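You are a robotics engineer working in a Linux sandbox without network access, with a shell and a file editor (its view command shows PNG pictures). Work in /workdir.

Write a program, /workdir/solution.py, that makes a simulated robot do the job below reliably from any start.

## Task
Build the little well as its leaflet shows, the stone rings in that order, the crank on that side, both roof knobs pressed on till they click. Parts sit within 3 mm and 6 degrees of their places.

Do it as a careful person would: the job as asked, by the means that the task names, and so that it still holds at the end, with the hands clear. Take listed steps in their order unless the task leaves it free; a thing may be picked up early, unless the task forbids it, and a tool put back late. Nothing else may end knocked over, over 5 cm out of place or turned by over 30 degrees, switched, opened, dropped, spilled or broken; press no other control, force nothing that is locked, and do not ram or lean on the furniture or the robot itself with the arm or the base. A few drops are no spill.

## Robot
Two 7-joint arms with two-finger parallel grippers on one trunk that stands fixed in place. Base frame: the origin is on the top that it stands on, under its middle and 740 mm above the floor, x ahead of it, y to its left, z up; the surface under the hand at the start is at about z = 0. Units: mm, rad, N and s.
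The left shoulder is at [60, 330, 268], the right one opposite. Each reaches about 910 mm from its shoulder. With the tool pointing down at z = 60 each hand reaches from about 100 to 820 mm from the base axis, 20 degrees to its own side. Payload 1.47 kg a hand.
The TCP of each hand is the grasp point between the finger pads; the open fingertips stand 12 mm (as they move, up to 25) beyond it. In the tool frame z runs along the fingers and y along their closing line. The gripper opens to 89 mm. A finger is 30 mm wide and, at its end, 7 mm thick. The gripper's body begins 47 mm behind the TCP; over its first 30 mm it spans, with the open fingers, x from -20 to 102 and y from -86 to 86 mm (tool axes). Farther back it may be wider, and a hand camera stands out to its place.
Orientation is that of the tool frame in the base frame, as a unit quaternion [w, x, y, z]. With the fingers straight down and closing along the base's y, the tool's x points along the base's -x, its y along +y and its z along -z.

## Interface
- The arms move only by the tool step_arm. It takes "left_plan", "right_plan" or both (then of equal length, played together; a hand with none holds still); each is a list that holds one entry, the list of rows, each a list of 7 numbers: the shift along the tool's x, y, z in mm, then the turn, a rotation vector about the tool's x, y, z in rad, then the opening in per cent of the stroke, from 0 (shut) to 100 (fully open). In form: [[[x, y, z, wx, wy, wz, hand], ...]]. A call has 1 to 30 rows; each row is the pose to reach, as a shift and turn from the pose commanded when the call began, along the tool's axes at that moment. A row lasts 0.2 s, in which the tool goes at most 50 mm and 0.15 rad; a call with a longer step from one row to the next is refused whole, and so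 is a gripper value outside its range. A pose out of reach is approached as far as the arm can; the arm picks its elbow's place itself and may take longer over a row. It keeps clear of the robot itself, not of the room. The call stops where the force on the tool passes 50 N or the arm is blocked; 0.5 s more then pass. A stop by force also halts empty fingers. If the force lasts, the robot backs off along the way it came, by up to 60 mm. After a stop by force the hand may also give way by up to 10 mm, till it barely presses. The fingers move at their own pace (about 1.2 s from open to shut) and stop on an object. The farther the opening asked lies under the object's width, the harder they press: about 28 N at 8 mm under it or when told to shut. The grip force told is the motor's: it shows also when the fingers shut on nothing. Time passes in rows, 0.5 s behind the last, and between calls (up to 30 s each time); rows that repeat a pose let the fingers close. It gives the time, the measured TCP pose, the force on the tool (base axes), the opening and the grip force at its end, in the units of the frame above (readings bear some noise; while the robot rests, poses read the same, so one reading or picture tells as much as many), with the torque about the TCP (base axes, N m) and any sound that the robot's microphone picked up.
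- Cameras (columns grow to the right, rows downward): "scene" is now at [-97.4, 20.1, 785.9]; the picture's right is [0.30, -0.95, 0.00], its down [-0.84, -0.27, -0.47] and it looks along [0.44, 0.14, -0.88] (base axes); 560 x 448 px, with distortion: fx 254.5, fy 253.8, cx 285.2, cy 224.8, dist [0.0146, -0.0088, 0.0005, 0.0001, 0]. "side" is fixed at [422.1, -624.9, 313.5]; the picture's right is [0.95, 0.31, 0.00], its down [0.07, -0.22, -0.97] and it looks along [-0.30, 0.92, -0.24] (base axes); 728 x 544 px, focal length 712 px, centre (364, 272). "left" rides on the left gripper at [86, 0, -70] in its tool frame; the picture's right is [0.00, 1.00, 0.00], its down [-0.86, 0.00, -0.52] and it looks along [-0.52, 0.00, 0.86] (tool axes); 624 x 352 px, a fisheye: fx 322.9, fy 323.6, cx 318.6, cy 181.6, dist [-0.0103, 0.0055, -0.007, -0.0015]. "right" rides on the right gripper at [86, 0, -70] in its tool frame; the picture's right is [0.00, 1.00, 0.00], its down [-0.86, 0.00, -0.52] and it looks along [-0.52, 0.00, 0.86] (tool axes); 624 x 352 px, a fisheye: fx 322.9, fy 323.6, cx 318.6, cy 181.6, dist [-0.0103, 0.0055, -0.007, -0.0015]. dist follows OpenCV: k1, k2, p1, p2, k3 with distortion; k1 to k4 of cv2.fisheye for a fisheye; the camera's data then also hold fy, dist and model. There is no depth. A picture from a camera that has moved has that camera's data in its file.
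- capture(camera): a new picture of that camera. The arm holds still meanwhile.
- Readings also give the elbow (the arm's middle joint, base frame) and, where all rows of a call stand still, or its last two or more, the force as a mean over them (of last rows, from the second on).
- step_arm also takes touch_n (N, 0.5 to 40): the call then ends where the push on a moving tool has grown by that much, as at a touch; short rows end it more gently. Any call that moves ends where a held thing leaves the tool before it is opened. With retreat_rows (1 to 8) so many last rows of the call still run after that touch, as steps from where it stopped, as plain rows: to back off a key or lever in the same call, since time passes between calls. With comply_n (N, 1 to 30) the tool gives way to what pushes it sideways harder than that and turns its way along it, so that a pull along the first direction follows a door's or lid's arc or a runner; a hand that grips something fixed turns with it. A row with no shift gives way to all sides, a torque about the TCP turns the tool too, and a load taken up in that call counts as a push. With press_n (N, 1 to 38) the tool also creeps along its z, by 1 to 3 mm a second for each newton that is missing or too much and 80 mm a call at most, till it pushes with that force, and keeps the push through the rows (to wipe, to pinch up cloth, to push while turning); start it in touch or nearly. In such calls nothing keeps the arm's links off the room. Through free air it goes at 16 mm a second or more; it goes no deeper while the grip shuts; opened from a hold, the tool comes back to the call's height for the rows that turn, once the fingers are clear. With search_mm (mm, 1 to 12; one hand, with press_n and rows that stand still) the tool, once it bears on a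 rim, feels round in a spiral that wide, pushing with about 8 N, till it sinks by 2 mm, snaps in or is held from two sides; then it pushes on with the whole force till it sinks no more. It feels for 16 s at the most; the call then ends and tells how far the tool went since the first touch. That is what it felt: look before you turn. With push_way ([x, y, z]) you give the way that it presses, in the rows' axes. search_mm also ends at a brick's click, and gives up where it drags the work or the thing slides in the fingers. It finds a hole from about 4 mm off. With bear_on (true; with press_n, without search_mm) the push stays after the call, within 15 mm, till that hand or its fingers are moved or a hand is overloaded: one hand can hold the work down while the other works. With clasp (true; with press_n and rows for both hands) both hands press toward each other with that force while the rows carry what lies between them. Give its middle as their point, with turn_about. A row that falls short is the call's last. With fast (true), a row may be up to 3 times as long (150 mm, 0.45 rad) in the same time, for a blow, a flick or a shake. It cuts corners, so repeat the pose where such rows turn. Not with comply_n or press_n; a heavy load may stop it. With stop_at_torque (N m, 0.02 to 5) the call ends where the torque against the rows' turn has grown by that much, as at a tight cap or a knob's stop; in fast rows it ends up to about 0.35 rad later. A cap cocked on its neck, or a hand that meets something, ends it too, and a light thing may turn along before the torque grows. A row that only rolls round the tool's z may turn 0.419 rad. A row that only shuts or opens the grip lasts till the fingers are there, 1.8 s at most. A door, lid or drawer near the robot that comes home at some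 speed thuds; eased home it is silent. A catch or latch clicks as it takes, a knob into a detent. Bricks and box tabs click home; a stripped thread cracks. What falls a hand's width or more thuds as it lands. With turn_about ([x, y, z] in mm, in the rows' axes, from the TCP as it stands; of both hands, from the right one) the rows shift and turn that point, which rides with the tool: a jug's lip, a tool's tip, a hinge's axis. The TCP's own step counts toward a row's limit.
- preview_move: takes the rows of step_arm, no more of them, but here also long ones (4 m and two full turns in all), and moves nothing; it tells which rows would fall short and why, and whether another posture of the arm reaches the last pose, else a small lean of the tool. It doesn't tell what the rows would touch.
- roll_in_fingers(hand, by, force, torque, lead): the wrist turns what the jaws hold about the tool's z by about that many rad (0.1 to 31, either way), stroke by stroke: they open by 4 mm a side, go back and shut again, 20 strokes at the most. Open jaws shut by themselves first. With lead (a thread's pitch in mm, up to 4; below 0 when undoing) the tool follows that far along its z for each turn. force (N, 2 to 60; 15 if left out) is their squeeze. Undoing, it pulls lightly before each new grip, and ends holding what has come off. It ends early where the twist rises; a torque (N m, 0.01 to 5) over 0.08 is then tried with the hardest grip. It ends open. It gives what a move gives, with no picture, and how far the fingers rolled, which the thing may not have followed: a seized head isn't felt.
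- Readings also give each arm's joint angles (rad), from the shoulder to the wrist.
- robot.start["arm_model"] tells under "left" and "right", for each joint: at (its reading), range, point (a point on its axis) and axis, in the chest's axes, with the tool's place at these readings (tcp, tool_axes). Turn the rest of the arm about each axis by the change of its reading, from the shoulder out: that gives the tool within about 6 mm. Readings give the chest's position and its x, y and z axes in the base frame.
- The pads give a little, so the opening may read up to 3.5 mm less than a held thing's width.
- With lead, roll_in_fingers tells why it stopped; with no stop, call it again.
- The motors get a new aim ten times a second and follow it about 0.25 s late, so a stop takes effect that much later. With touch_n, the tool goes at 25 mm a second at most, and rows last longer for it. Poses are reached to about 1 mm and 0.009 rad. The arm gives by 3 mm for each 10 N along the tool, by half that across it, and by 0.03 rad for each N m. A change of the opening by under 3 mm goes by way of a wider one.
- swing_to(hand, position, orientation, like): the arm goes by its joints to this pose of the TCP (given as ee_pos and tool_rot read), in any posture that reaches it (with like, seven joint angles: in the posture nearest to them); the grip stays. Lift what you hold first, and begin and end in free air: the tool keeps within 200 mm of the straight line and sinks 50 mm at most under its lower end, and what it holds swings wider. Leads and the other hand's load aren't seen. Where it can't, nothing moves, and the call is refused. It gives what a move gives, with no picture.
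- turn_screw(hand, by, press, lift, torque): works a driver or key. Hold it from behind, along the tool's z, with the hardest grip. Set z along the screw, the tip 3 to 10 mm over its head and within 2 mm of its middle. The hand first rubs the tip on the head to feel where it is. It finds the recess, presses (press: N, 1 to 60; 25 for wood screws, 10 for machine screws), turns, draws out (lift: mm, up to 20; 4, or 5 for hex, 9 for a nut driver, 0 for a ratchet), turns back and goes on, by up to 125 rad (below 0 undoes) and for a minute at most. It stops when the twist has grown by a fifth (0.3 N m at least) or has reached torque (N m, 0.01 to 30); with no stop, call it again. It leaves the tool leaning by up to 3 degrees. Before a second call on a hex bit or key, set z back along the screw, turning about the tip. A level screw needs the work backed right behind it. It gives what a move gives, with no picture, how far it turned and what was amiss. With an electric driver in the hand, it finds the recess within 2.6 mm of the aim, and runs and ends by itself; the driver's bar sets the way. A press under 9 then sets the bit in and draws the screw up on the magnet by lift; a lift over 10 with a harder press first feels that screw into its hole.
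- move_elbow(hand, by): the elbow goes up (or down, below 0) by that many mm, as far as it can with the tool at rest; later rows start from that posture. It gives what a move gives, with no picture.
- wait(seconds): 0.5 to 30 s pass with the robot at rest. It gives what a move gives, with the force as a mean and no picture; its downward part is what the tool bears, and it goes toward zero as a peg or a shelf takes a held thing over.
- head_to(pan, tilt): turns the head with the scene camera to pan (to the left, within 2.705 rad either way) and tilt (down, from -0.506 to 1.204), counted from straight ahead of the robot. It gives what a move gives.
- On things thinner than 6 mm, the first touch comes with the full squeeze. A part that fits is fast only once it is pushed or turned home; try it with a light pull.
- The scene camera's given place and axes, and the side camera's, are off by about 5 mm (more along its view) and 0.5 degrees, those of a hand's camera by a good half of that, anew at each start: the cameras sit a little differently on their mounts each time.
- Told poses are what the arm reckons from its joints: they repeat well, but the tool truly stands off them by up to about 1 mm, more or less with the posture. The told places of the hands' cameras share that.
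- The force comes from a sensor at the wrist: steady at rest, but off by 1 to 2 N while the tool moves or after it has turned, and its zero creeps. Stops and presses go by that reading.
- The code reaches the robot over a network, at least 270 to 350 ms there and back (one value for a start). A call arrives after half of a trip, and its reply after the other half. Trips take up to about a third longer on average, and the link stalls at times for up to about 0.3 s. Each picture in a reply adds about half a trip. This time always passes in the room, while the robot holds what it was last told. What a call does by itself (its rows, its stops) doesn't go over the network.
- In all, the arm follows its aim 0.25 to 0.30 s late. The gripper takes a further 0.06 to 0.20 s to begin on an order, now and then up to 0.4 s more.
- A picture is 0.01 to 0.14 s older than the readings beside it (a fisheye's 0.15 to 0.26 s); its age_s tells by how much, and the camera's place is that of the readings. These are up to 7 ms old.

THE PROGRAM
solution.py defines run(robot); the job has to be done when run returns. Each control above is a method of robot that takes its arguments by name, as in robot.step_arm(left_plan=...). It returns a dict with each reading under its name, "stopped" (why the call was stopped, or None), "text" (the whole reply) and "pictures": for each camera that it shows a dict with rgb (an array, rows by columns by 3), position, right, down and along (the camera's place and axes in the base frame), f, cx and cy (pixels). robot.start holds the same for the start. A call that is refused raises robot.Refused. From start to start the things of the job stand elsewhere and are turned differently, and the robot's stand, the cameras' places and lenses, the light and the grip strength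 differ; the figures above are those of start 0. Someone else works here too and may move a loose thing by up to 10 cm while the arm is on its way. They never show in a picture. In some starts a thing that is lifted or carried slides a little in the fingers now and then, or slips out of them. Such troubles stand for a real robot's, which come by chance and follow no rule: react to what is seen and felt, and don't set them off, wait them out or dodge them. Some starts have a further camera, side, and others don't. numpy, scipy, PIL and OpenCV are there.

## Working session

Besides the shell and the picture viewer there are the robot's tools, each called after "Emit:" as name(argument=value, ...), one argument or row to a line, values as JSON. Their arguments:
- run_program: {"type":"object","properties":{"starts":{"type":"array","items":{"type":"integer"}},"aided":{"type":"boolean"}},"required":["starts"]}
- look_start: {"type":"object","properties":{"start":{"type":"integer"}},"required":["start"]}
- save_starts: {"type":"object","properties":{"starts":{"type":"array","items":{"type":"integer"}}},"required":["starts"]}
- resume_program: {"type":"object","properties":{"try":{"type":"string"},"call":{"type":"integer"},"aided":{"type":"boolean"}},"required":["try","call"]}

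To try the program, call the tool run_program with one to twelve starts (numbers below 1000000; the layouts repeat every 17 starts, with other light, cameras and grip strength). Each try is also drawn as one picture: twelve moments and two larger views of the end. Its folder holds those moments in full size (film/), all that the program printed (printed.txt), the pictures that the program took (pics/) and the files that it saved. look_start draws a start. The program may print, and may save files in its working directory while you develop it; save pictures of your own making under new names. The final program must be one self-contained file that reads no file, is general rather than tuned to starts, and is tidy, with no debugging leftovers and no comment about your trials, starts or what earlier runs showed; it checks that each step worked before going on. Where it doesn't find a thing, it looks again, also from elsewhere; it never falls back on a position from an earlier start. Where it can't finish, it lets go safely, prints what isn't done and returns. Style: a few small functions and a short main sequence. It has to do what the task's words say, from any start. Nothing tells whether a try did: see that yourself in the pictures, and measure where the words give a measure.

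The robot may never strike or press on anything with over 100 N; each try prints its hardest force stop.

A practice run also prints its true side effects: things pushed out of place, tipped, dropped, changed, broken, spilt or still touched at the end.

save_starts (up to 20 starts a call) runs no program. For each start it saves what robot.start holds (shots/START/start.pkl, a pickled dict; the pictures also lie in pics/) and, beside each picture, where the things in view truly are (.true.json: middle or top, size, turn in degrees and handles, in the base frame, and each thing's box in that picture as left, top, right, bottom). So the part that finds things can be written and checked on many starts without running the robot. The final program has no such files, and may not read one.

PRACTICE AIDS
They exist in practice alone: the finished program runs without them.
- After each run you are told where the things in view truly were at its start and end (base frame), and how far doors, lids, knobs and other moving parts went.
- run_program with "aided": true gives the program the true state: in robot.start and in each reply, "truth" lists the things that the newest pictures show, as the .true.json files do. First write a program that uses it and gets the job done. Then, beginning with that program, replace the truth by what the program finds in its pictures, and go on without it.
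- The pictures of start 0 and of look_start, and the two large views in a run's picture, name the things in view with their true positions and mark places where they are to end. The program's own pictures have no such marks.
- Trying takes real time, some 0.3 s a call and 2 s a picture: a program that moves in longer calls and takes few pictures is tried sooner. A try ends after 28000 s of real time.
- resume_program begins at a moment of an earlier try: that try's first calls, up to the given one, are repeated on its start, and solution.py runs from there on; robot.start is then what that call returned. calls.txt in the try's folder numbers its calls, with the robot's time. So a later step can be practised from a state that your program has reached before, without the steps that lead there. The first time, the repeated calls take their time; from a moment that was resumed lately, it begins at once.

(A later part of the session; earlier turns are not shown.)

View /workdir/dev/m.png

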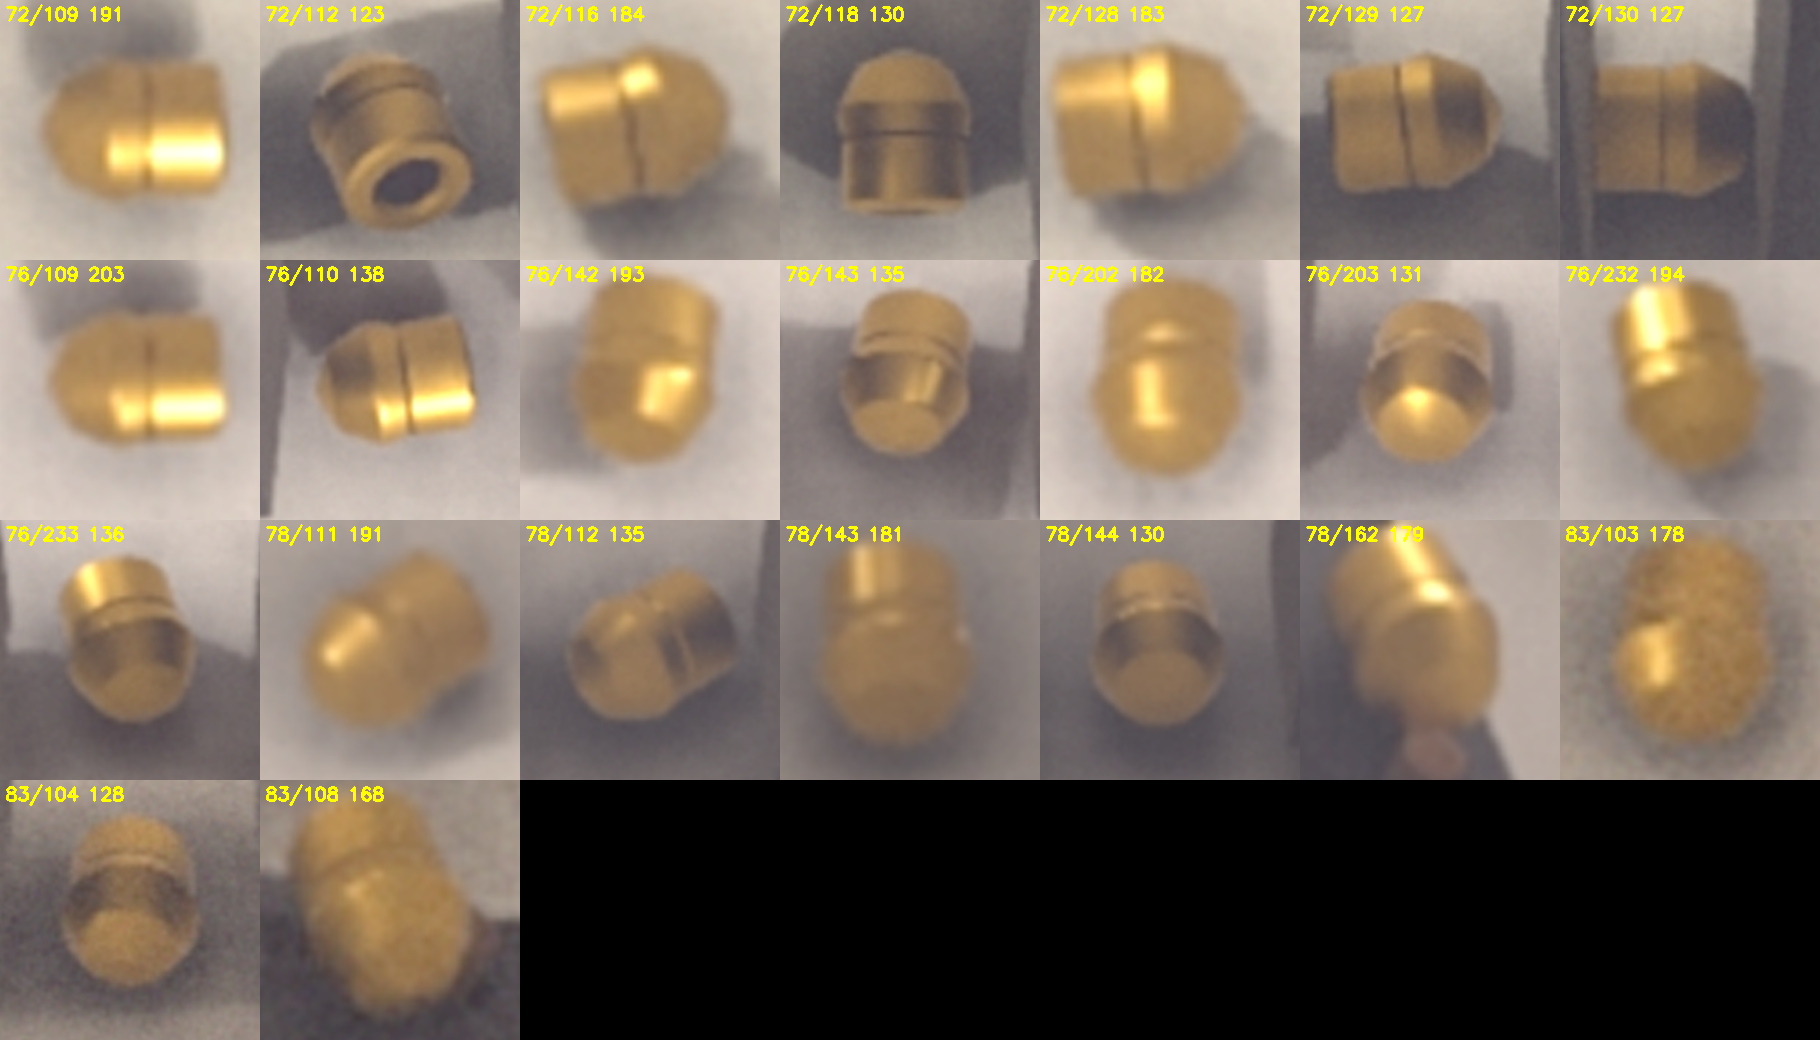

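```bash
cd /workdir && wc -l src/*.py && cat src/00_head.py src/10_geometry.py src/20_parts.py
```

```text
   16 src/00_head.py
  162 src/10_geometry.py
  125 src/20_parts.py
  280 src/30_sight.py
  310 src/40_arm.py
  203 src/50_room.py
   66 src/55_leaflet.py
  209 src/60_pick.py
  214 src/70_put.py
   70 src/80_job.py
 1655 total
"""Builds the little well that its leaflet shows.

The hand camera is calibrated on the well's base, the leaflet is read, and each part is found by
fitting its shape to the edges in the pictures. A part is looked at again before it is gripped, in
the fingers and in its place. Lengths are in mm, angles in degrees (joints in rad), poses are 4 x 4.
"""
import itertools
import re
from collections import namedtuple

import cv2
import numpy as np
from numpy.linalg import inv, norm
from scipy.optimize import least_squares
from scipy.sparse.csgraph import dijkstra
from scipy.spatial.transform import Rotation
# ---------------------------------------------------------------- poses and solids

def shift(x=0.0, y=0.0, z=0.0):
    pose = np.eye(4)
    pose[:3, 3] = x, y, z
    return pose


def turn(x=0.0, y=0.0, z=0.0):
    """The pose turned by a rotation vector in degrees."""
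    pose = np.eye(4)
    pose[:3, :3] = cv2.Rodrigues(np.radians([x, y, z], dtype=float))[0]
    return pose


def twist(six):
    return shift(*six[:3]) @ turn(*six[3:])


def untwist(pose):
    return np.r_[pose[:3, 3], Rotation.from_matrix(pose[:3, :3]).as_rotvec(degrees=True)]


def moved(pose, points):
    return np.asarray(points, float) @ pose[:3, :3].T + pose[:3, 3]


def spot(pose):
    return pose[:3, 3]


def heading(pose):
    return np.degrees(np.arctan2(pose[1, 0], pose[0, 0]))


def is_upright(pose):
    return pose[2, 2] > 0.7


def unit(vectors):
    return vectors / (norm(vectors, axis=-1, keepdims=True) + 1e-9)


def grid(*axes):
    return np.stack(np.meshgrid(*axes, indexing="ij"), -1)


def dots(x, y, z):
    return grid(x, y, z).reshape(-1, 3).astype(float)


Solid = namedtuple("Solid", "kind pose half")  # a flat one is only an outline, as of a hole


def box(x, y, z, pose=np.eye(4)):
    """A block given by its ranges along x, y and z."""
    ends = np.array([x, y, z], float)
    return Solid("box", pose @ shift(*ends.mean(1)), np.ptp(ends, axis=1) / 2)


def rod(radius, z, pose=np.eye(4)):
    return Solid("rod", pose @ shift(z=np.mean(z)), np.array([radius, radius, np.ptp(z) / 2]))


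def ball(radius, middle):
    return Solid("ball", shift(*middle), np.full(3, float(radius)))


def square(half, z, pose=np.eye(4)):
    return box((-half, half), (-half, half), z, pose)


def placed(pose, solids):
    return [solid._replace(pose=pose @ solid.pose) for solid in solids]


def local(solid, points):
    return (points - solid.pose[:3, 3]) @ solid.pose[:3, :3]


def distance(solids, points):
    """How far each point is from the nearest solid; below zero inside."""
    nearest = np.full(points.shape[:-1], 1e4)
    for solid in solids:
        p = np.abs(local(solid, points))
        if solid.kind == "ball":
            over = norm(p, axis=-1, keepdims=True) - solid.half[0]
        elif solid.kind == "rod":
            over = np.stack([norm(p[..., :2], axis=-1), p[..., 2]], -1) - solid.half[1:]
        else:
            over = p - solid.half
        nearest = np.minimum(nearest, norm(np.maximum(over, 0), axis=-1) + np.minimum(over.max(-1), 0))
    return nearest


def hidden(solids, points, eye, swell=-0.25):
    """Which points the solids hide from the eye."""
    result = np.zeros(len(points), bool)
    for solid in solids:
        if solid.half[2] == 0:
            continue
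        p, half = local(solid, points), solid.half + swell
        d = local(solid, eye) - p + 1e-9
        ends = np.stack([(-half - p) / d, (half - p) / d])
        first, last = np.maximum(ends.min(0).max(1), 0), np.minimum(ends.max(0).min(1), 1)
        if solid.kind != "box":
            n = 2 if solid.kind == "rod" else 3
            a, b = (d[:, :n] ** 2).sum(1), (p * d)[:, :n].sum(1)
            root = np.sqrt(np.maximum(b * b - a * ((p[:, :n] ** 2).sum(1) - half[0] ** 2), 0))
            first, last = np.maximum(first, (-b - root) / a), np.minimum(last, (-b + root) / a)
        result |= first < last
    return result


def curves(solid, eye, step):
    """The edges and contours of a solid as seen from the eye: runs of points in its own frame."""
    def line(a, b):
        return np.linspace(a, b, int(norm(np.subtract(a, b)) / step) + 3)

    def circle(middle, u, v):
        t = np.linspace(0, 2 * np.pi, int(2 * np.pi * norm(u) / step) + 9)[:, None]
        return middle + np.cos(t) * u + np.sin(t) * v

    r, _, h = solid.half
    if solid.kind == "ball":
        u = unit(np.cross(eye, [0.6, 0.8, 0.001]))
        return [circle(0, r * u, r * unit(np.cross(eye, u)))]
    levels = {h, -h}
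    if solid.kind == "box":
        corners = list(itertools.product((r, -r), (solid.half[1], -solid.half[1]), levels))
        return [line(a, b) for a, b in itertools.combinations(corners, 2) if np.not_equal(a, b).sum() == 1]
    runs = [circle([0, 0, z], np.array([r, 0, 0]), np.array([0, r, 0])) for z in levels]
    if h and norm(eye[:2]) > r:
        for t in np.arctan2(eye[1], eye[0]) + np.array([1, -1]) * np.arccos(r / norm(eye[:2])):
            runs.append(line([r * np.cos(t), r * np.sin(t), -h], [r * np.cos(t), r * np.sin(t), h]))
    return runs


def outline(solids, eye, step):
    """Points along all edges and contours, with the way each runs."""
    runs = [moved(solid.pose, run) for solid in solids for run in curves(solid, local(solid, eye), step)]
    return (np.concatenate([(run[1:] + run[:-1]) / 2 for run in runs]),
            unit(np.concatenate([run[1:] - run[:-1] for run in runs])))


def skin(solids, step):
    """Points spread over the solids' edges and round their sides."""
    return np.vstack([outline(solids, eye, step)[0] for eye in 1e4 * np.eye(3)[1:]])


def dropped(shape, pose, solids):
    """The pose in which a shape comes to rest straight below, on the table or on low solids."""
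    points, middle = skin(placed(pose, shape), 6), spot(pose @ shape[0].pose)
    levels = np.arange(72)[:, None]
    ground = (levels * (distance(solids, points * (1, 1, 0) + levels[..., None] * (0, 0, 1)) < 1.2)).max(0)
    if not ground.any() and points[:, 2].min() > -1:
        return pose
    slopes = dots(*2 * [np.linspace(-0.7, 0.7, 71)], [0])
    rises = (ground - points[:, 2] - slopes @ (points - middle).T).max(1)
    best = np.argmin(rises + norm(slopes, axis=1))
    about_y, about_x, _ = np.degrees(np.arcsin(slopes[best]))
    return shift(*middle + (0, 0, rises[best])) @ turn(about_x, -about_y) @ shift(*-middle) @ pose
# ---------------------------------------------------------------- the kit and the robot as solids

# A paint is a tint and its spread; a tint is log brightness, red over green and green over blue against the table.
PAINTS = {"wood": ((-0.5, 0.19, 0.1), (0.5, 0.07, 0.12)), "pine": ((-0.38, 0.18, 0.19), (0.5, 0.07, 0.12)),
          "brass": ((-0.46, 0.2, 0.44), (0.5, 0.07, 0.17)), "tin": ((-0.85, -0.02, -0.12), (0.4, 0.05, 0.08)),
          "green": ((-0.58, -0.07, 0.03), (0.3, 0.04, 0.06)), "slate": ((-0.85, 0.01, -0.13), (0.3, 0.05, 0.07)),
          "grey": ((-0.35, 0, -0.03), (0.35, 0.04, 0.04)), "cream": ((-0.28, 0.04, 0.05), (0.35, 0.04, 0.04)),
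          "red": ((-0.47, 0.23, -0.02), (0.5, 0.07, 0.07)), "print": ((-0.66, -0.02, -0.05), (0.3, 0.06, 0.08))}

# The probes are points that show the paint; after a turn by the period about z the part looks the same.
# If it can fall over, it then lies as the pose says. If it is tipped up, a roll about x brings it down again.
Kind = namedtuple("Kind", "shape paint probes period pinch lying rolls", defaults=[None, None, ()])
# The fingers close on this width, along y turned by one of the yaws and by the roll, at one of the points
# (the first is the one to build with); their tips reach so deep past that point.
Pinch = namedtuple("Pinch", "width points depth yaws roll", defaults=[(0,), 0])
ANY_YAW = range(0, 180, 15)


def ring(paint, radius):
    probes = np.array([spot(turn(z=angle) @ shift(22.7, 0, 12)) for angle in range(0, 360, 30)])
    return Kind([rod(radius, (0.8, 12)), rod(19.3, (12, 12))], paint, probes, 0, Pinch(2 * radius, [(0, 0, 6)], 4, ANY_YAW))


def windlass(roll):
    shape = [rod(7.9, (-44, 44), ALONG_X), rod(2.9, (-59, 68.4), ALONG_X), rod(8.6, (-12.8, 12.8), ALONG_X),
             box((65, 67.6), (0, 20.2), (-2, 2)), rod(2.6, (67.6, 82.3), shift(y=18) @ ALONG_X)]
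    return Kind(placed(shift(z=8) @ turn(x=roll), shape), "wood", dots((-40, -30, -20, 20, 30, 40), [0], [8]), 360,
                Pinch(16, dots((0, 28, -28), [0], [8]), 6))


def on_edge(kind, thickness, roll):
    """A flat part as it stands on its narrow side."""
    height = 2 * kind.shape[0].half[1]
    pose = shift(0, thickness / 2, height / 2) @ turn(x=90)
    probes = moved(pose, kind.probes) * (1, 0, 1)
    pinch = Pinch(thickness, np.multiply(kind.pinch.points, (1, 0, 0)) + (0, 0, height - 3), 3)
    return Kind(placed(pose, kind.shape) + placed(turn(z=180) @ pose, kind.shape[1:]), kind.paint,
                probes[probes[:, 2] > height - 16], 180, pinch, rolls=(roll, -roll))


def on_back(roof):
    """The roof as it lies on its ridge and one eave, with the other side standing up."""
    pose = shift(z=31) @ turn(x=-134.7)
    pinch = Pinch(2, dots((0, 25, -25), [29], [53]), 4, roll=-9)
    return Kind(placed(pose, roof.shape), roof.paint, moved(pose, roof.probes), 360, pinch, rolls=(73,))


ALONG_X = turn(y=90)
SHAFT, SEAT = shift(0, 8.2, 14), shift(-44.9, -32.2, 14)
SOCKETS = [shift(-52, 20, 14), shift(52, 20, 14)]
NESTS = [shift(-30, 0, 5), shift(30, 0, 5)]
SHEET = shift(z=6) @ turn(x=60)
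KINDS = {
    "base": Kind([box((-77.9, 77.9), (-55.7, 55.7), (0, 12.5)), rod(18.3, (0, 46), SHAFT), rod(15.2, (46, 46), SHAFT),
                  rod(14.3, (0, 5.6), SEAT), rod(11.3, (5.6, 5.6), SEAT),
                  *(square(10.3, (0, 18.1), socket) for socket in SOCKETS),
                  *(square(6.4, (18.1, 18.1), socket) for socket in SOCKETS)],
                 "green", dots((-70, -20, 25, 70), (-48, -10, 48), [12]), 360),
    "leaflet": Kind([box((-210, 210), (0, 300), (-2, 0), SHEET), box((78.5, 169.5), (11, 77.5), (0, 0), SHEET),
                     *(box((-201, 201), (7.5, top), (0, 0), SHEET) for top in (94.5, 182, 269.5)),
                     *(box(u, (95, 269), (0, 0), SHEET) for u in ((-101, 0), (0, 101)))],
                    "print", moved(SHEET, dots((85, 110, 135, 160), (18, 40), [0])), 360),
    "block": Kind([box((-50, 50), (-18, 18), (0, 5)), *(square(17, (0, 18), nest) for nest in NESTS)],
                  "pine", dots((-42, -18, 18, 42), (-12, 12), [23]), 180),
    "grey ring": ring("grey", 26.7),
    "cream ring": ring("cream", 26.7),
    "red ring": ring("red", 28.7),
    "pail": Kind([rod(9.9, (0.5, 22.2)), rod(8.35, (22.2, 22.2)),
                  *(rod(0.65, (-3.5, 3.5), shift(z=22.5) @ turn(y=angle) @ shift(z=9.25) @ ALONG_X) for angle in (-66, -22, 22, 66))],
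                 "tin", dots((-3, 3), (-4.5, 4.5), [22]), 180,
                 Pinch(20, [(0, 0, 16)], 6, (0, 20, -20, 40, -40)), shift(z=9.6) @ ALONG_X),
    "post": Kind([square(5.9, (0, 111.7)), rod(2.95, (111.7, 156.5)), box((-4, 4), (-18.4, -6), (74.5, 78.5)),
                  *(box((-4, 4), y, (78.5, 87.2)) for y in ((-18.4, -15.4), (-7.9, -6)))],
                 "wood", dots([0], [0], range(30, 110, 10)), 360,
                 Pinch(12, dots([0], [0], (102, 58, 30)), 10, (0, 90)), shift(z=6) @ ALONG_X @ turn(z=-90)),
    "windlass": windlass(-17),
    "beam": Kind([box((-64, 64), (-8, 8), (0, 10)), *(rod(4.15, (10, 10), shift(x)) for x in (-52, 52))],
                 "wood", dots((-60, -40, -20, 0, 20, 40, 60), [0], [10]), 180, Pinch(16, dots((0, 28, -28, 54, -54), [0], [5]), 3)),
    "roof": Kind([box((-70, 70), (-7, 7), (9, 37)), *(rod(4.15, (37, 37), shift(x)) for x in (-52, 52)),
                  *(box((-70, 70), (0, 42), (-2, 0), turn(z=way) @ shift(0, 7, 27) @ turn(x=-35.5)) for way in (0, 180))],
                 "slate", dots((-60, -20, 20, 60), (-28, 28), [12]), 180, Pinch(14, dots((0, 25, -25), [0], [33]), 4.5)),
    "knob": Kind([rod(6.7, (0.5, 6.8)), ball(7.1, (0, 0, 10.8))], "brass", dots((-2, 2), (-2, 2), [9]), 0,
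                 Pinch(15, [(0, 0, 10.4)], 7.4, ANY_YAW), shift(z=7.1) @ ALONG_X),
}
TUMBLED = {"windlass": windlass(197), "beam": on_edge(KINDS["beam"], 10, 42), "roof": on_back(KINDS["roof"]),
           **{name: on_edge(kind, 12, 25) for name, kind in KINDS.items() if "ring" in name}}
BRACKET_PROBES = np.vstack([dots((-2.5, 0, 2.5), (-10, -13.5), [77]), dots((-2.5, 2.5), [-17], (78, 82, 85.5))])
TABLE = [box((-500, 1500), (-1500, 1500), (-50, 0))]

# The arm stretched upward, from its foot with y outward: link, the ends of a capsule and its radius.
LINKS = [(1, (0, 0, 170), (0, 10, 267), 50), (2, (0, -70, 267), (0, -70, 365), 52),
         (2, (0, 0, 365), (0, 0, 440), 48), (3, (0, 0, 440), (40, -10, 560), 52),
         (4, (52, 75, 560), (-15, 75, 660), 48), (4, (-25, 0, 660), (-25, 0, 740), 45),
         (5, (-25, 0, 800), (-25, -55, 903), 40), (6, (-25, 10, 903), (-101, 0, 903), 44),
         (6, (-101, 0, 940), (-101, 0, 1010), 43)]
HEAD_POLE = [rod(47, (0, 80)), box((-95, 70), (-27, 27), (80, 104)),
             rod(20, (0, 800), pose=shift(-2, 0, 104) @ turn(y=-14.3))]
# The robot refuses to bring these spheres, which ride on the tool, nearer to the arm's column.
GUARD = np.array([(-5, 49, -6, 41), (-5, -49, -6, 41), (0, 75, -54, 32), (0, -75, -54, 32), (-41, 0, -87, 38), (110, 0, -113, 41)])
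DOWN = turn(y=180)
FULLY_OPEN = 88.8


def fingertip(opening):
    """How far the fingertips stand beyond the TCP."""
    return np.sqrt(55 ** 2 - (opening / 2 - 8.9) ** 2) - 30


def fingers(opening):
    tip, gap = fingertip(opening), opening / 2
    return [solid for side in (np.eye(4), turn(z=180)) for solid in placed(side, [
        box((-15, 15), (gap, gap + 7), (tip - 9, tip)), box((-15, 15), (gap, gap + 13), (-70, tip - 8)),
        box((-15, 15), (gap, gap + 45), (-80, tip - 45))])]


def hand_spheres(opening):
    """The gripper with its camera as rows of x, y, z and radius in the tool frame."""
    tip, gap = fingertip(opening), opening / 2
    finger = [(x, gap + 3.5, tip - 3.5, 3.5) for x in (-11, -4, 4, 11)]
    finger += [(x, gap + y, tip, 0) for x in (-15, 15) for y in (0, 7)]
    finger += [(x, gap + 6.5, tip - back, 6.5) for x in (-9, 0, 9) for back in (14, 24, 34, 44)]
    finger += [(x, gap + 20, tip - 55, 10) for x in (-6, 6)]
    finger += [(x, 42 + 0.41 * opening, -45 - 0.29 * opening, 11) for x in (-5, 5)]
    finger += [(0, 30, -74, 26), (0, 28, -105, 32), (0, 8, -74, 26), (-47, 8, -92, 18), (88, 4, -80, 21)]
    return np.vstack([finger, np.multiply(finger, (1, -1, 1, 1)), [(60, 0, -104, 10), (0, 0, -135, 43)]])
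```

```bash
cd /workdir && cat src/30_sight.py
```

```text
# ---------------------------------------------------------------- pictures and fitting shapes to them

def camera_pose(picture):
    return np.vstack([np.column_stack([picture[key] for key in ("right", "down", "along", "position")]), (0, 0, 0, 1)])


class View:
    """A picture from an arm's fisheye camera, with the tool's pose and what the arm itself hides."""

    def __init__(self, picture, arm):
        self.told = camera_pose(picture)
        self.focus = np.array([picture["f"], picture["fy"]])
        self.middle = np.array([picture["cx"], picture["cy"]])
        self.bend = np.r_[1, picture["dist"]][::-1]
        self.arm, self.tool = arm, arm.pose
        self.screens = placed(arm.pose, fingers(arm.opening)) + arm.solids(range(1, 4))
        self.rgb = cv2.GaussianBlur(picture["rgb"].astype(np.float32), (0, 0), 0.7)
        level = cv2.GaussianBlur(self.rgb, (0, 0), 4) + 0.15 * np.median(self.rgb)
        self.slopes = [cv2.Sobel(self.rgb, -1, dx, 1 - dx, scale=1 / 8) / level for dx in (1, 0)]
        self.noise = float(np.median(norm(self.slopes[0], axis=-1)))
        tint = np.log(self.rgb + 1) @ np.float32([[1 / 3, 1, 0], [1 / 3, -1, 1], [1 / 3, 0, -1]])
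        self.tint = tint - np.median(tint[tint[..., 0] > np.percentile(tint[..., 0], 30)], 0)

    @property
    def camera(self):
        return self.told @ self.arm.mount_error

    def project(self, points, camera=None):
        """The pixels of points; those outside the lens's field get one far outside the picture."""
        p = moved(inv(self.camera if camera is None else camera), points)
        off = norm(p[..., :2], axis=-1) + 1e-9
        angle = np.arctan2(off, p[..., 2])
        r = np.where(angle < 1.03, angle * np.polyval(self.bend, angle ** 2), 9)
        return p[..., :2] * (r / off)[..., None] * self.focus + self.middle

    def frames(self, pixels, rim=3):
        return ((pixels > rim) & (pixels < np.array(self.rgb.shape[1::-1]) - 1 - rim)).all(-1)

    def sees(self, points, screens=()):
        flat = points.reshape(-1, 3)
        clear = ~hidden([*self.screens, *screens], flat, spot(self.camera), 1.0)
        return (self.frames(self.project(flat)) & clear).reshape(points.shape[:-1])

    def tints(self, points):
        return sample(self.tint, self.project(points)[None])[0]


def sample(image, pixels):
    pixels = pixels.astype(np.float32)
    return cv2.remap(image, pixels[..., 0], pixels[..., 1], cv2.INTER_LINEAR, borderMode=cv2.BORDER_REPLICATE)


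class Edges:
    """The visible edges of solids in one view, and the picture's edges across each of them."""
    STEP = 0.5

    def __init__(self, solids, view, screens):
        self.view, eye = view, spot(view.camera)
        points, ways = outline(solids, eye, max(1.0, norm(eye - spot(solids[0].pose)) / 120))
        seen = view.sees(points, screens) & ~hidden(solids, points, eye) & (points[:, 2] > 1.5)
        self.share = seen.sum() / max(1, (~hidden(solids, points, eye) & (points[:, 2] > 1.5)).sum())
        self.points, self.pixels = points[seen], view.project(points[seen])
        self.along = unit(view.project(self.points + 0.2 * ways[seen]) - self.pixels)
        self.across = self.along @ [[0, 1], [-1, 0]]

    def offsets(self, motion=np.eye(4), camera=None):
        """How many pixels each edge moves across itself with this motion of the solids."""
        return ((self.view.project(moved(motion, self.points), camera) - self.pixels) * self.across).sum(1)

    def peaks(self, span):
        """Offsets across the edges, and the strength (0 to 1) of each picture edge that runs alike."""
        steps = np.arange(-np.ceil(span) - 1, np.ceil(span) + 1.1, self.STEP)
        line = self.pixels[:, None] + steps[:, None] * self.across[:, None]
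        slope = np.stack([sum(sample(part, line + k * self.along[:, None]) for k in (-1.2, 0, 1.2)) / 3
                          for part in self.view.slopes], -1)
        across = norm((slope * self.across[:, None, None]).sum(-1), axis=-1)
        along = norm((slope * self.along[:, None, None]).sum(-1), axis=-1)
        before, at, after = across[:, :-2], across[:, 1:-1], across[:, 2:]
        clean = np.maximum(at - along[:, 1:-1] - self.view.noise, 0)
        strength = (at > before) & (at >= after)
        exact = steps[1:-1] + self.STEP / 2 * (before - after) / np.minimum(before - 2 * at + after, -1e-9)
        return exact, strength * clean / (clean + self.view.noise + 0.012)

    def nearest(self, span):
        """The offset of the picture edge that belongs to each edge, and how sure that is."""
        offsets, strength = self.peaks(span)
        merit = strength * np.exp(-(offsets / span) ** 2)
        best = np.arange(len(merit)), merit.argmax(1)
        return np.clip(offsets[best], -2 * span, 2 * span), merit[best]


Fit = namedtuple("Fit", "pose score seen kind", defaults=[None])
NOTHING = Fit(None, 0.0, 0.0)


def fit(shape, pose, views, reach, screens=(), axes=None, search=True):
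    """Moves a shape onto the pictures' edges, by up to reach: three shifts and turns along the axes."""
    reach = np.array(reach, float)
    free = np.flatnonzero(reach)
    pivot = shift(*spot(pose)) if axes is None else axes
    total = np.zeros(6)

    def motion(six):
        return pivot @ twist(six) @ inv(pivot)

    def look():
        every = [Edges(placed(motion(total) @ pose, shape), view, screens) for view in views]
        every = [edges for edges in every if len(edges.points) > 5]
        back = inv(motion(total))
        return every, [np.stack([edges.offsets(motion(total + 0.1 * np.eye(6)[k]) @ back) * 10 for k in free], 1)
                       for edges in every]

    dice = np.random.default_rng(0)
    for share in (1, 0.3) if search else ():
        every, rates = look()
        if not every:
            return Fit(pose, 0.0, 0.0)
        trials = dice.uniform(-1, 1, (2000, len(free))) * reach[free] * share
        merit = 0
        for edges, rate in zip(every, rates):
            offsets = trials @ rate.T
            strength = edges.peaks(min(np.abs(offsets).max(), 40))[1]
            blur = max(0.7, 0.2 * offsets.std()) / Edges.STEP
            strength = cv2.GaussianBlur(strength, (2 * int(3 * blur) + 1, 1), blur) * 2.5 * blur
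            columns = np.rint(offsets / Edges.STEP + strength.shape[1] // 2).astype(int)
            merit += np.minimum(strength, 1)[np.arange(len(rate)), columns.clip(0, strength.shape[1] - 1)].sum(1)
        total[free] += trials[np.argmax(merit)]
    for span in (2.5, 1.8, 1.2, 1.2):
        every, rates = look()
        if not every:
            return Fit(pose, 0.0, 0.0)
        offsets, merit = np.hstack([edges.nearest(span) for edges in every])
        rate, prior = np.vstack(rates), 6 / reach[free] ** 2
        total[free] += np.linalg.solve((rate.T * merit) @ rate + np.diag(prior),
                                       rate.T @ (merit * offsets) - prior * total[free])
    return Fit(motion(total) @ pose, float(merit.mean()), float(sum(edges.share for edges in every)))


def calibrate(arm, shape, pose, views):
    """Works out how the arm's camera truly sits from views of a shape on the table; gives the shape's pose."""
    spread = np.array([5, 5, 5, 0.3, 0.3, 0.3, 50, 50, 0.2, 0.4, 0.4, 10])
    for reach in (12, 2):
        seen = [fit(shape, pose, [view], (reach, reach, reach, 1, 1, 3)).pose for view in views]
        every = [Edges(placed(at, shape), view, ()) for at, view in zip(seen, views)]
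        level = shift(*spot(pose)[:2]) @ turn(z=heading(pose))

        def misses(x):
            return np.hstack([edges.offsets(level @ twist(x[6:]) @ inv(at), edges.view.told @ twist(x[:6]))
                              * 12 / np.sqrt(len(edges.points)) for at, edges in zip(seen, every)] + [x / spread])

        found = least_squares(misses, np.zeros(12)).x
        arm.mount_error, pose = twist(found[:6]), level @ twist(found[6:])
    return pose


def likeness(paint, tints):
    middle, spread = PAINTS[paint]
    return np.exp(-(((tints - middle) / spread) ** 2).sum(-1) / 2)


def paint_match(kind, pose, views, screens):
    """How well the pictures show the kind's paint where the part would be, from 0 to 1."""
    probes = moved(pose, kind.probes)
    tints = np.vstack([view.tints(probes)[view.sees(probes, screens)] for view in views])
    return likeness(kind.paint, tints).sum() / (len(tints) + 0.5)


class Plan:
    """A piece of the table seen from above, put together from views for any height."""
    CELL = 2

    def __init__(self, views, middle, half, screens):
        self.views, self.screens, self.layers = views, screens, {}
        self.cells = grid(*(np.arange(m - h, m + h, self.CELL) for m, h in zip(middle, half)), [0])[:, :, 0]

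    def layer(self, height):
        """For each view what it sees and its tints; and the edges of all, as vectors of twice their angle."""
        if height not in self.layers:
            points, seen, tints, edges = self.cells + (0, 0, height), [], [], 0
            for view in self.views:
                coarse = np.float32(view.sees(points[::3, ::3], self.screens))
                seen.append(cv2.resize(cv2.erode(coarse, None), points.shape[1::-1]))
                pixels = view.project(points)
                tints.append(sample(view.tint, pixels))
                across, down = (sample(slope, pixels) for slope in view.slopes)
                u, v = (np.gradient(pixels, axis=axis).astype(np.float32) for axis in (0, 1))
                slope = across * (u[..., :1] + 1j * v[..., :1]) + down * (u[..., 1:] + 1j * v[..., 1:])
                strength = np.maximum(np.sqrt((across ** 2 + down ** 2).sum(-1)) - view.noise, 0)
                way = (slope ** 2).sum(-1)
                edges += seen[-1] * way / (abs(way) + 1e-9) * strength / (strength + view.noise + 0.012)
            shares = np.array(seen) / (sum(seen) + 0.3)
            edges = np.stack([edges.real, edges.imag], -1) / (sum(seen) + 0.3)[..., None]
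            self.layers[height] = shares, np.array(tints), cv2.GaussianBlur(edges, (0, 0), 0.7).view(np.complex64)[..., 0]
        return self.layers[height]

    def read(self, maps, points, spots):
        """The values of maps (one for each point) at the points, when these are set down at each spot."""
        cells = spots[:, None] + np.rint(points[:, :2] / self.CELL).astype(int)
        cells = cells.clip(0, np.array(self.cells.shape[:2]) - 1)
        return np.stack([one[cells[:, k, 0], cells[:, k, 1]] for k, one in enumerate(maps)], 1)

    def guesses(self, kind, rest, yaws, count=6):
        """Poses in which a part that rests like this may lie, the likeliest first."""
        solids, probes, above = placed(rest, kind.shape), moved(rest, kind.probes), np.array([0, 0, 1e4])
        points, ways = outline(solids, above, 1)
        keep = np.flatnonzero(~hidden(solids, points, above) & (abs(ways[:, 2]) < 0.9) & (points[:, 2] < 70))
        keep = keep[::len(keep) // 80 + 1]
        points, ways = points[keep], unit(ways[keep, :2]) @ (1, 1j)
        edges = [self.layer(5 * round(z / 5))[2] for z in points[:, 2]]
        shares, tints, _ = self.layer(5 * round(probes[:, 2].mean() / 5))
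        paint = (shares * likeness(kind.paint, tints)).sum(0)
        painted, found = np.argwhere(paint > 0.25), []
        for yaw in yaws:
            turned = moved(turn(z=yaw), probes)
            spots = painted - np.rint(turned[len(turned) // 2, :2] / self.CELL).astype(int)
            match = self.read([paint] * len(probes), turned, spots).mean(1)
            spots, match = spots[match > 0.25], match[match > 0.25]
            wanted = -(ways * np.exp(1j * np.radians(yaw))) ** 2
            merit = (self.read(edges, moved(turn(z=yaw), points), spots) * wanted.conj()).real.mean(1) * np.sqrt(match)
            found += [(merit[k], *(self.cells[0, 0, :2] + spots[k] * self.CELL), yaw) for k in np.argsort(-merit)[:400]]
        poses = []
        for _, x, y, yaw in sorted(found, reverse=True):
            pose = shift(x, y) @ turn(z=yaw) @ rest
            if all(np.abs(moved(pose, kind.probes) - moved(other, kind.probes)).max() > 12 for other in poses):
                poses.append(pose)
                if len(poses) == count:
                    break
        return poses


def settle(kind, pose, views, screens, reach=4):
    """Fits a part to the views; the score also counts its paint, and is nil where little of it is seen."""
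    probes = moved(pose, kind.probes)
    middle = probes.mean(0)
    askew = not any(np.allclose(pose[2], rest[2], atol=0.02) for rest in (np.eye(4), kind.lying) if rest is not None)
    askew &= np.ptp(probes[:, 2]) < 60 or pose[2, 2] < 0.99
    spin = np.clip(100 / (1 + norm((probes - middle)[:, :2], axis=1).max()), 4, 20) * bool(kind.period or not is_upright(pose))
    found = fit(kind.shape, pose, views, (reach, reach, 2 * askew, 4 * askew, 4 * askew, spin), screens, shift(*middle))
    paint = paint_match(kind, found.pose, views, screens)
    return found._replace(score=found.score * np.sqrt(paint) * min(1, found.seen / 0.6), kind=kind)


def bracket_signs(pose, view, screens):
    """How much speaks for a post's bracket in this pose; below zero where it should show and doesn't."""
    shape = placed(pose, KINDS["post"].shape)
    edges, probes = Edges(shape[2:], view, [*shape[:2], *screens]), moved(pose, BRACKET_PROBES)
    paint = (likeness("brass", view.tints(probes)) - 0.2) * view.sees(probes, [*shape[:2], *screens])
    return paint.mean() + ((edges.nearest(1.5)[1].mean() - 0.25) * edges.share if len(edges.points) > 5 else 0)


def bail_signs(pose, view, screens):
    """The same for a pail's bail: a thin line, which can't be told where the rim is behind it."""
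    arc = np.array([spot(shift(z=22.5) @ turn(y=angle) @ shift(z=9.25)) for angle in range(-72, 73, 4)])
    eye, pixels = spot(inv(pose) @ view.camera), view.project(moved(pose, arc))
    across = unit(np.gradient(pixels, axis=0)) @ [[0, 1], [-1, 0]] * view.focus / norm(eye)
    light = sample(view.tint[..., 0], pixels + np.add.outer((0, 1.4, -1.4), (-0.4, 0, 0.4)).reshape(9, 1, 1) * across)
    over = light[:3] - light[3:].reshape(2, 3, -1)
    line = np.maximum(over.min(0), -over.max(0)).max(0).clip(0)
    behind = arc + (eye - arc) * (22.2 - arc[:, 2:]) / (eye[2] - arc[:, 2:])
    counts = np.clip(abs(norm(behind[:, :2], axis=1) - 9.1) - 1, 0, 1) * view.sees(moved(pose, arc), screens)
    return ((line / (line + 0.1) - 0.3) * counts).mean()


def faced(name, pose, views, screens):
    """Turns a post or a standing pail about its axis to where the views show its bracket or bail."""
    if name == "post":
        signs, yaws = bracket_signs, (0, 90, 180, 270)
    elif name == "pail" and is_upright(pose):
        signs, yaws = bail_signs, range(-90, 90, 2)
    else:
        return pose
    return max((pose @ turn(z=yaw) for yaw in yaws), key=lambda turned: sum(signs(turned, view, screens) for view in views))


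def table_edge(view, beyond):
    """The strength and y of the longest step from light to dark that runs along x, beyond a given y."""
    cells = grid(spot(view.camera)[0] + np.arange(-200, 200, 8), np.arange(beyond, beyond + 500), [0])[:, :, 0]
    light = np.where(view.sees(cells), sample(view.tint[..., 0], view.project(cells)), np.nan)
    drop = np.sort(np.nan_to_num(light[:, :-6] - light[:, 6:], nan=-1), 0)[-24:].mean(0, where=np.arange(24)[:, None] < 8)
    return drop.max(), beyond + 3 + drop.argmax()
```

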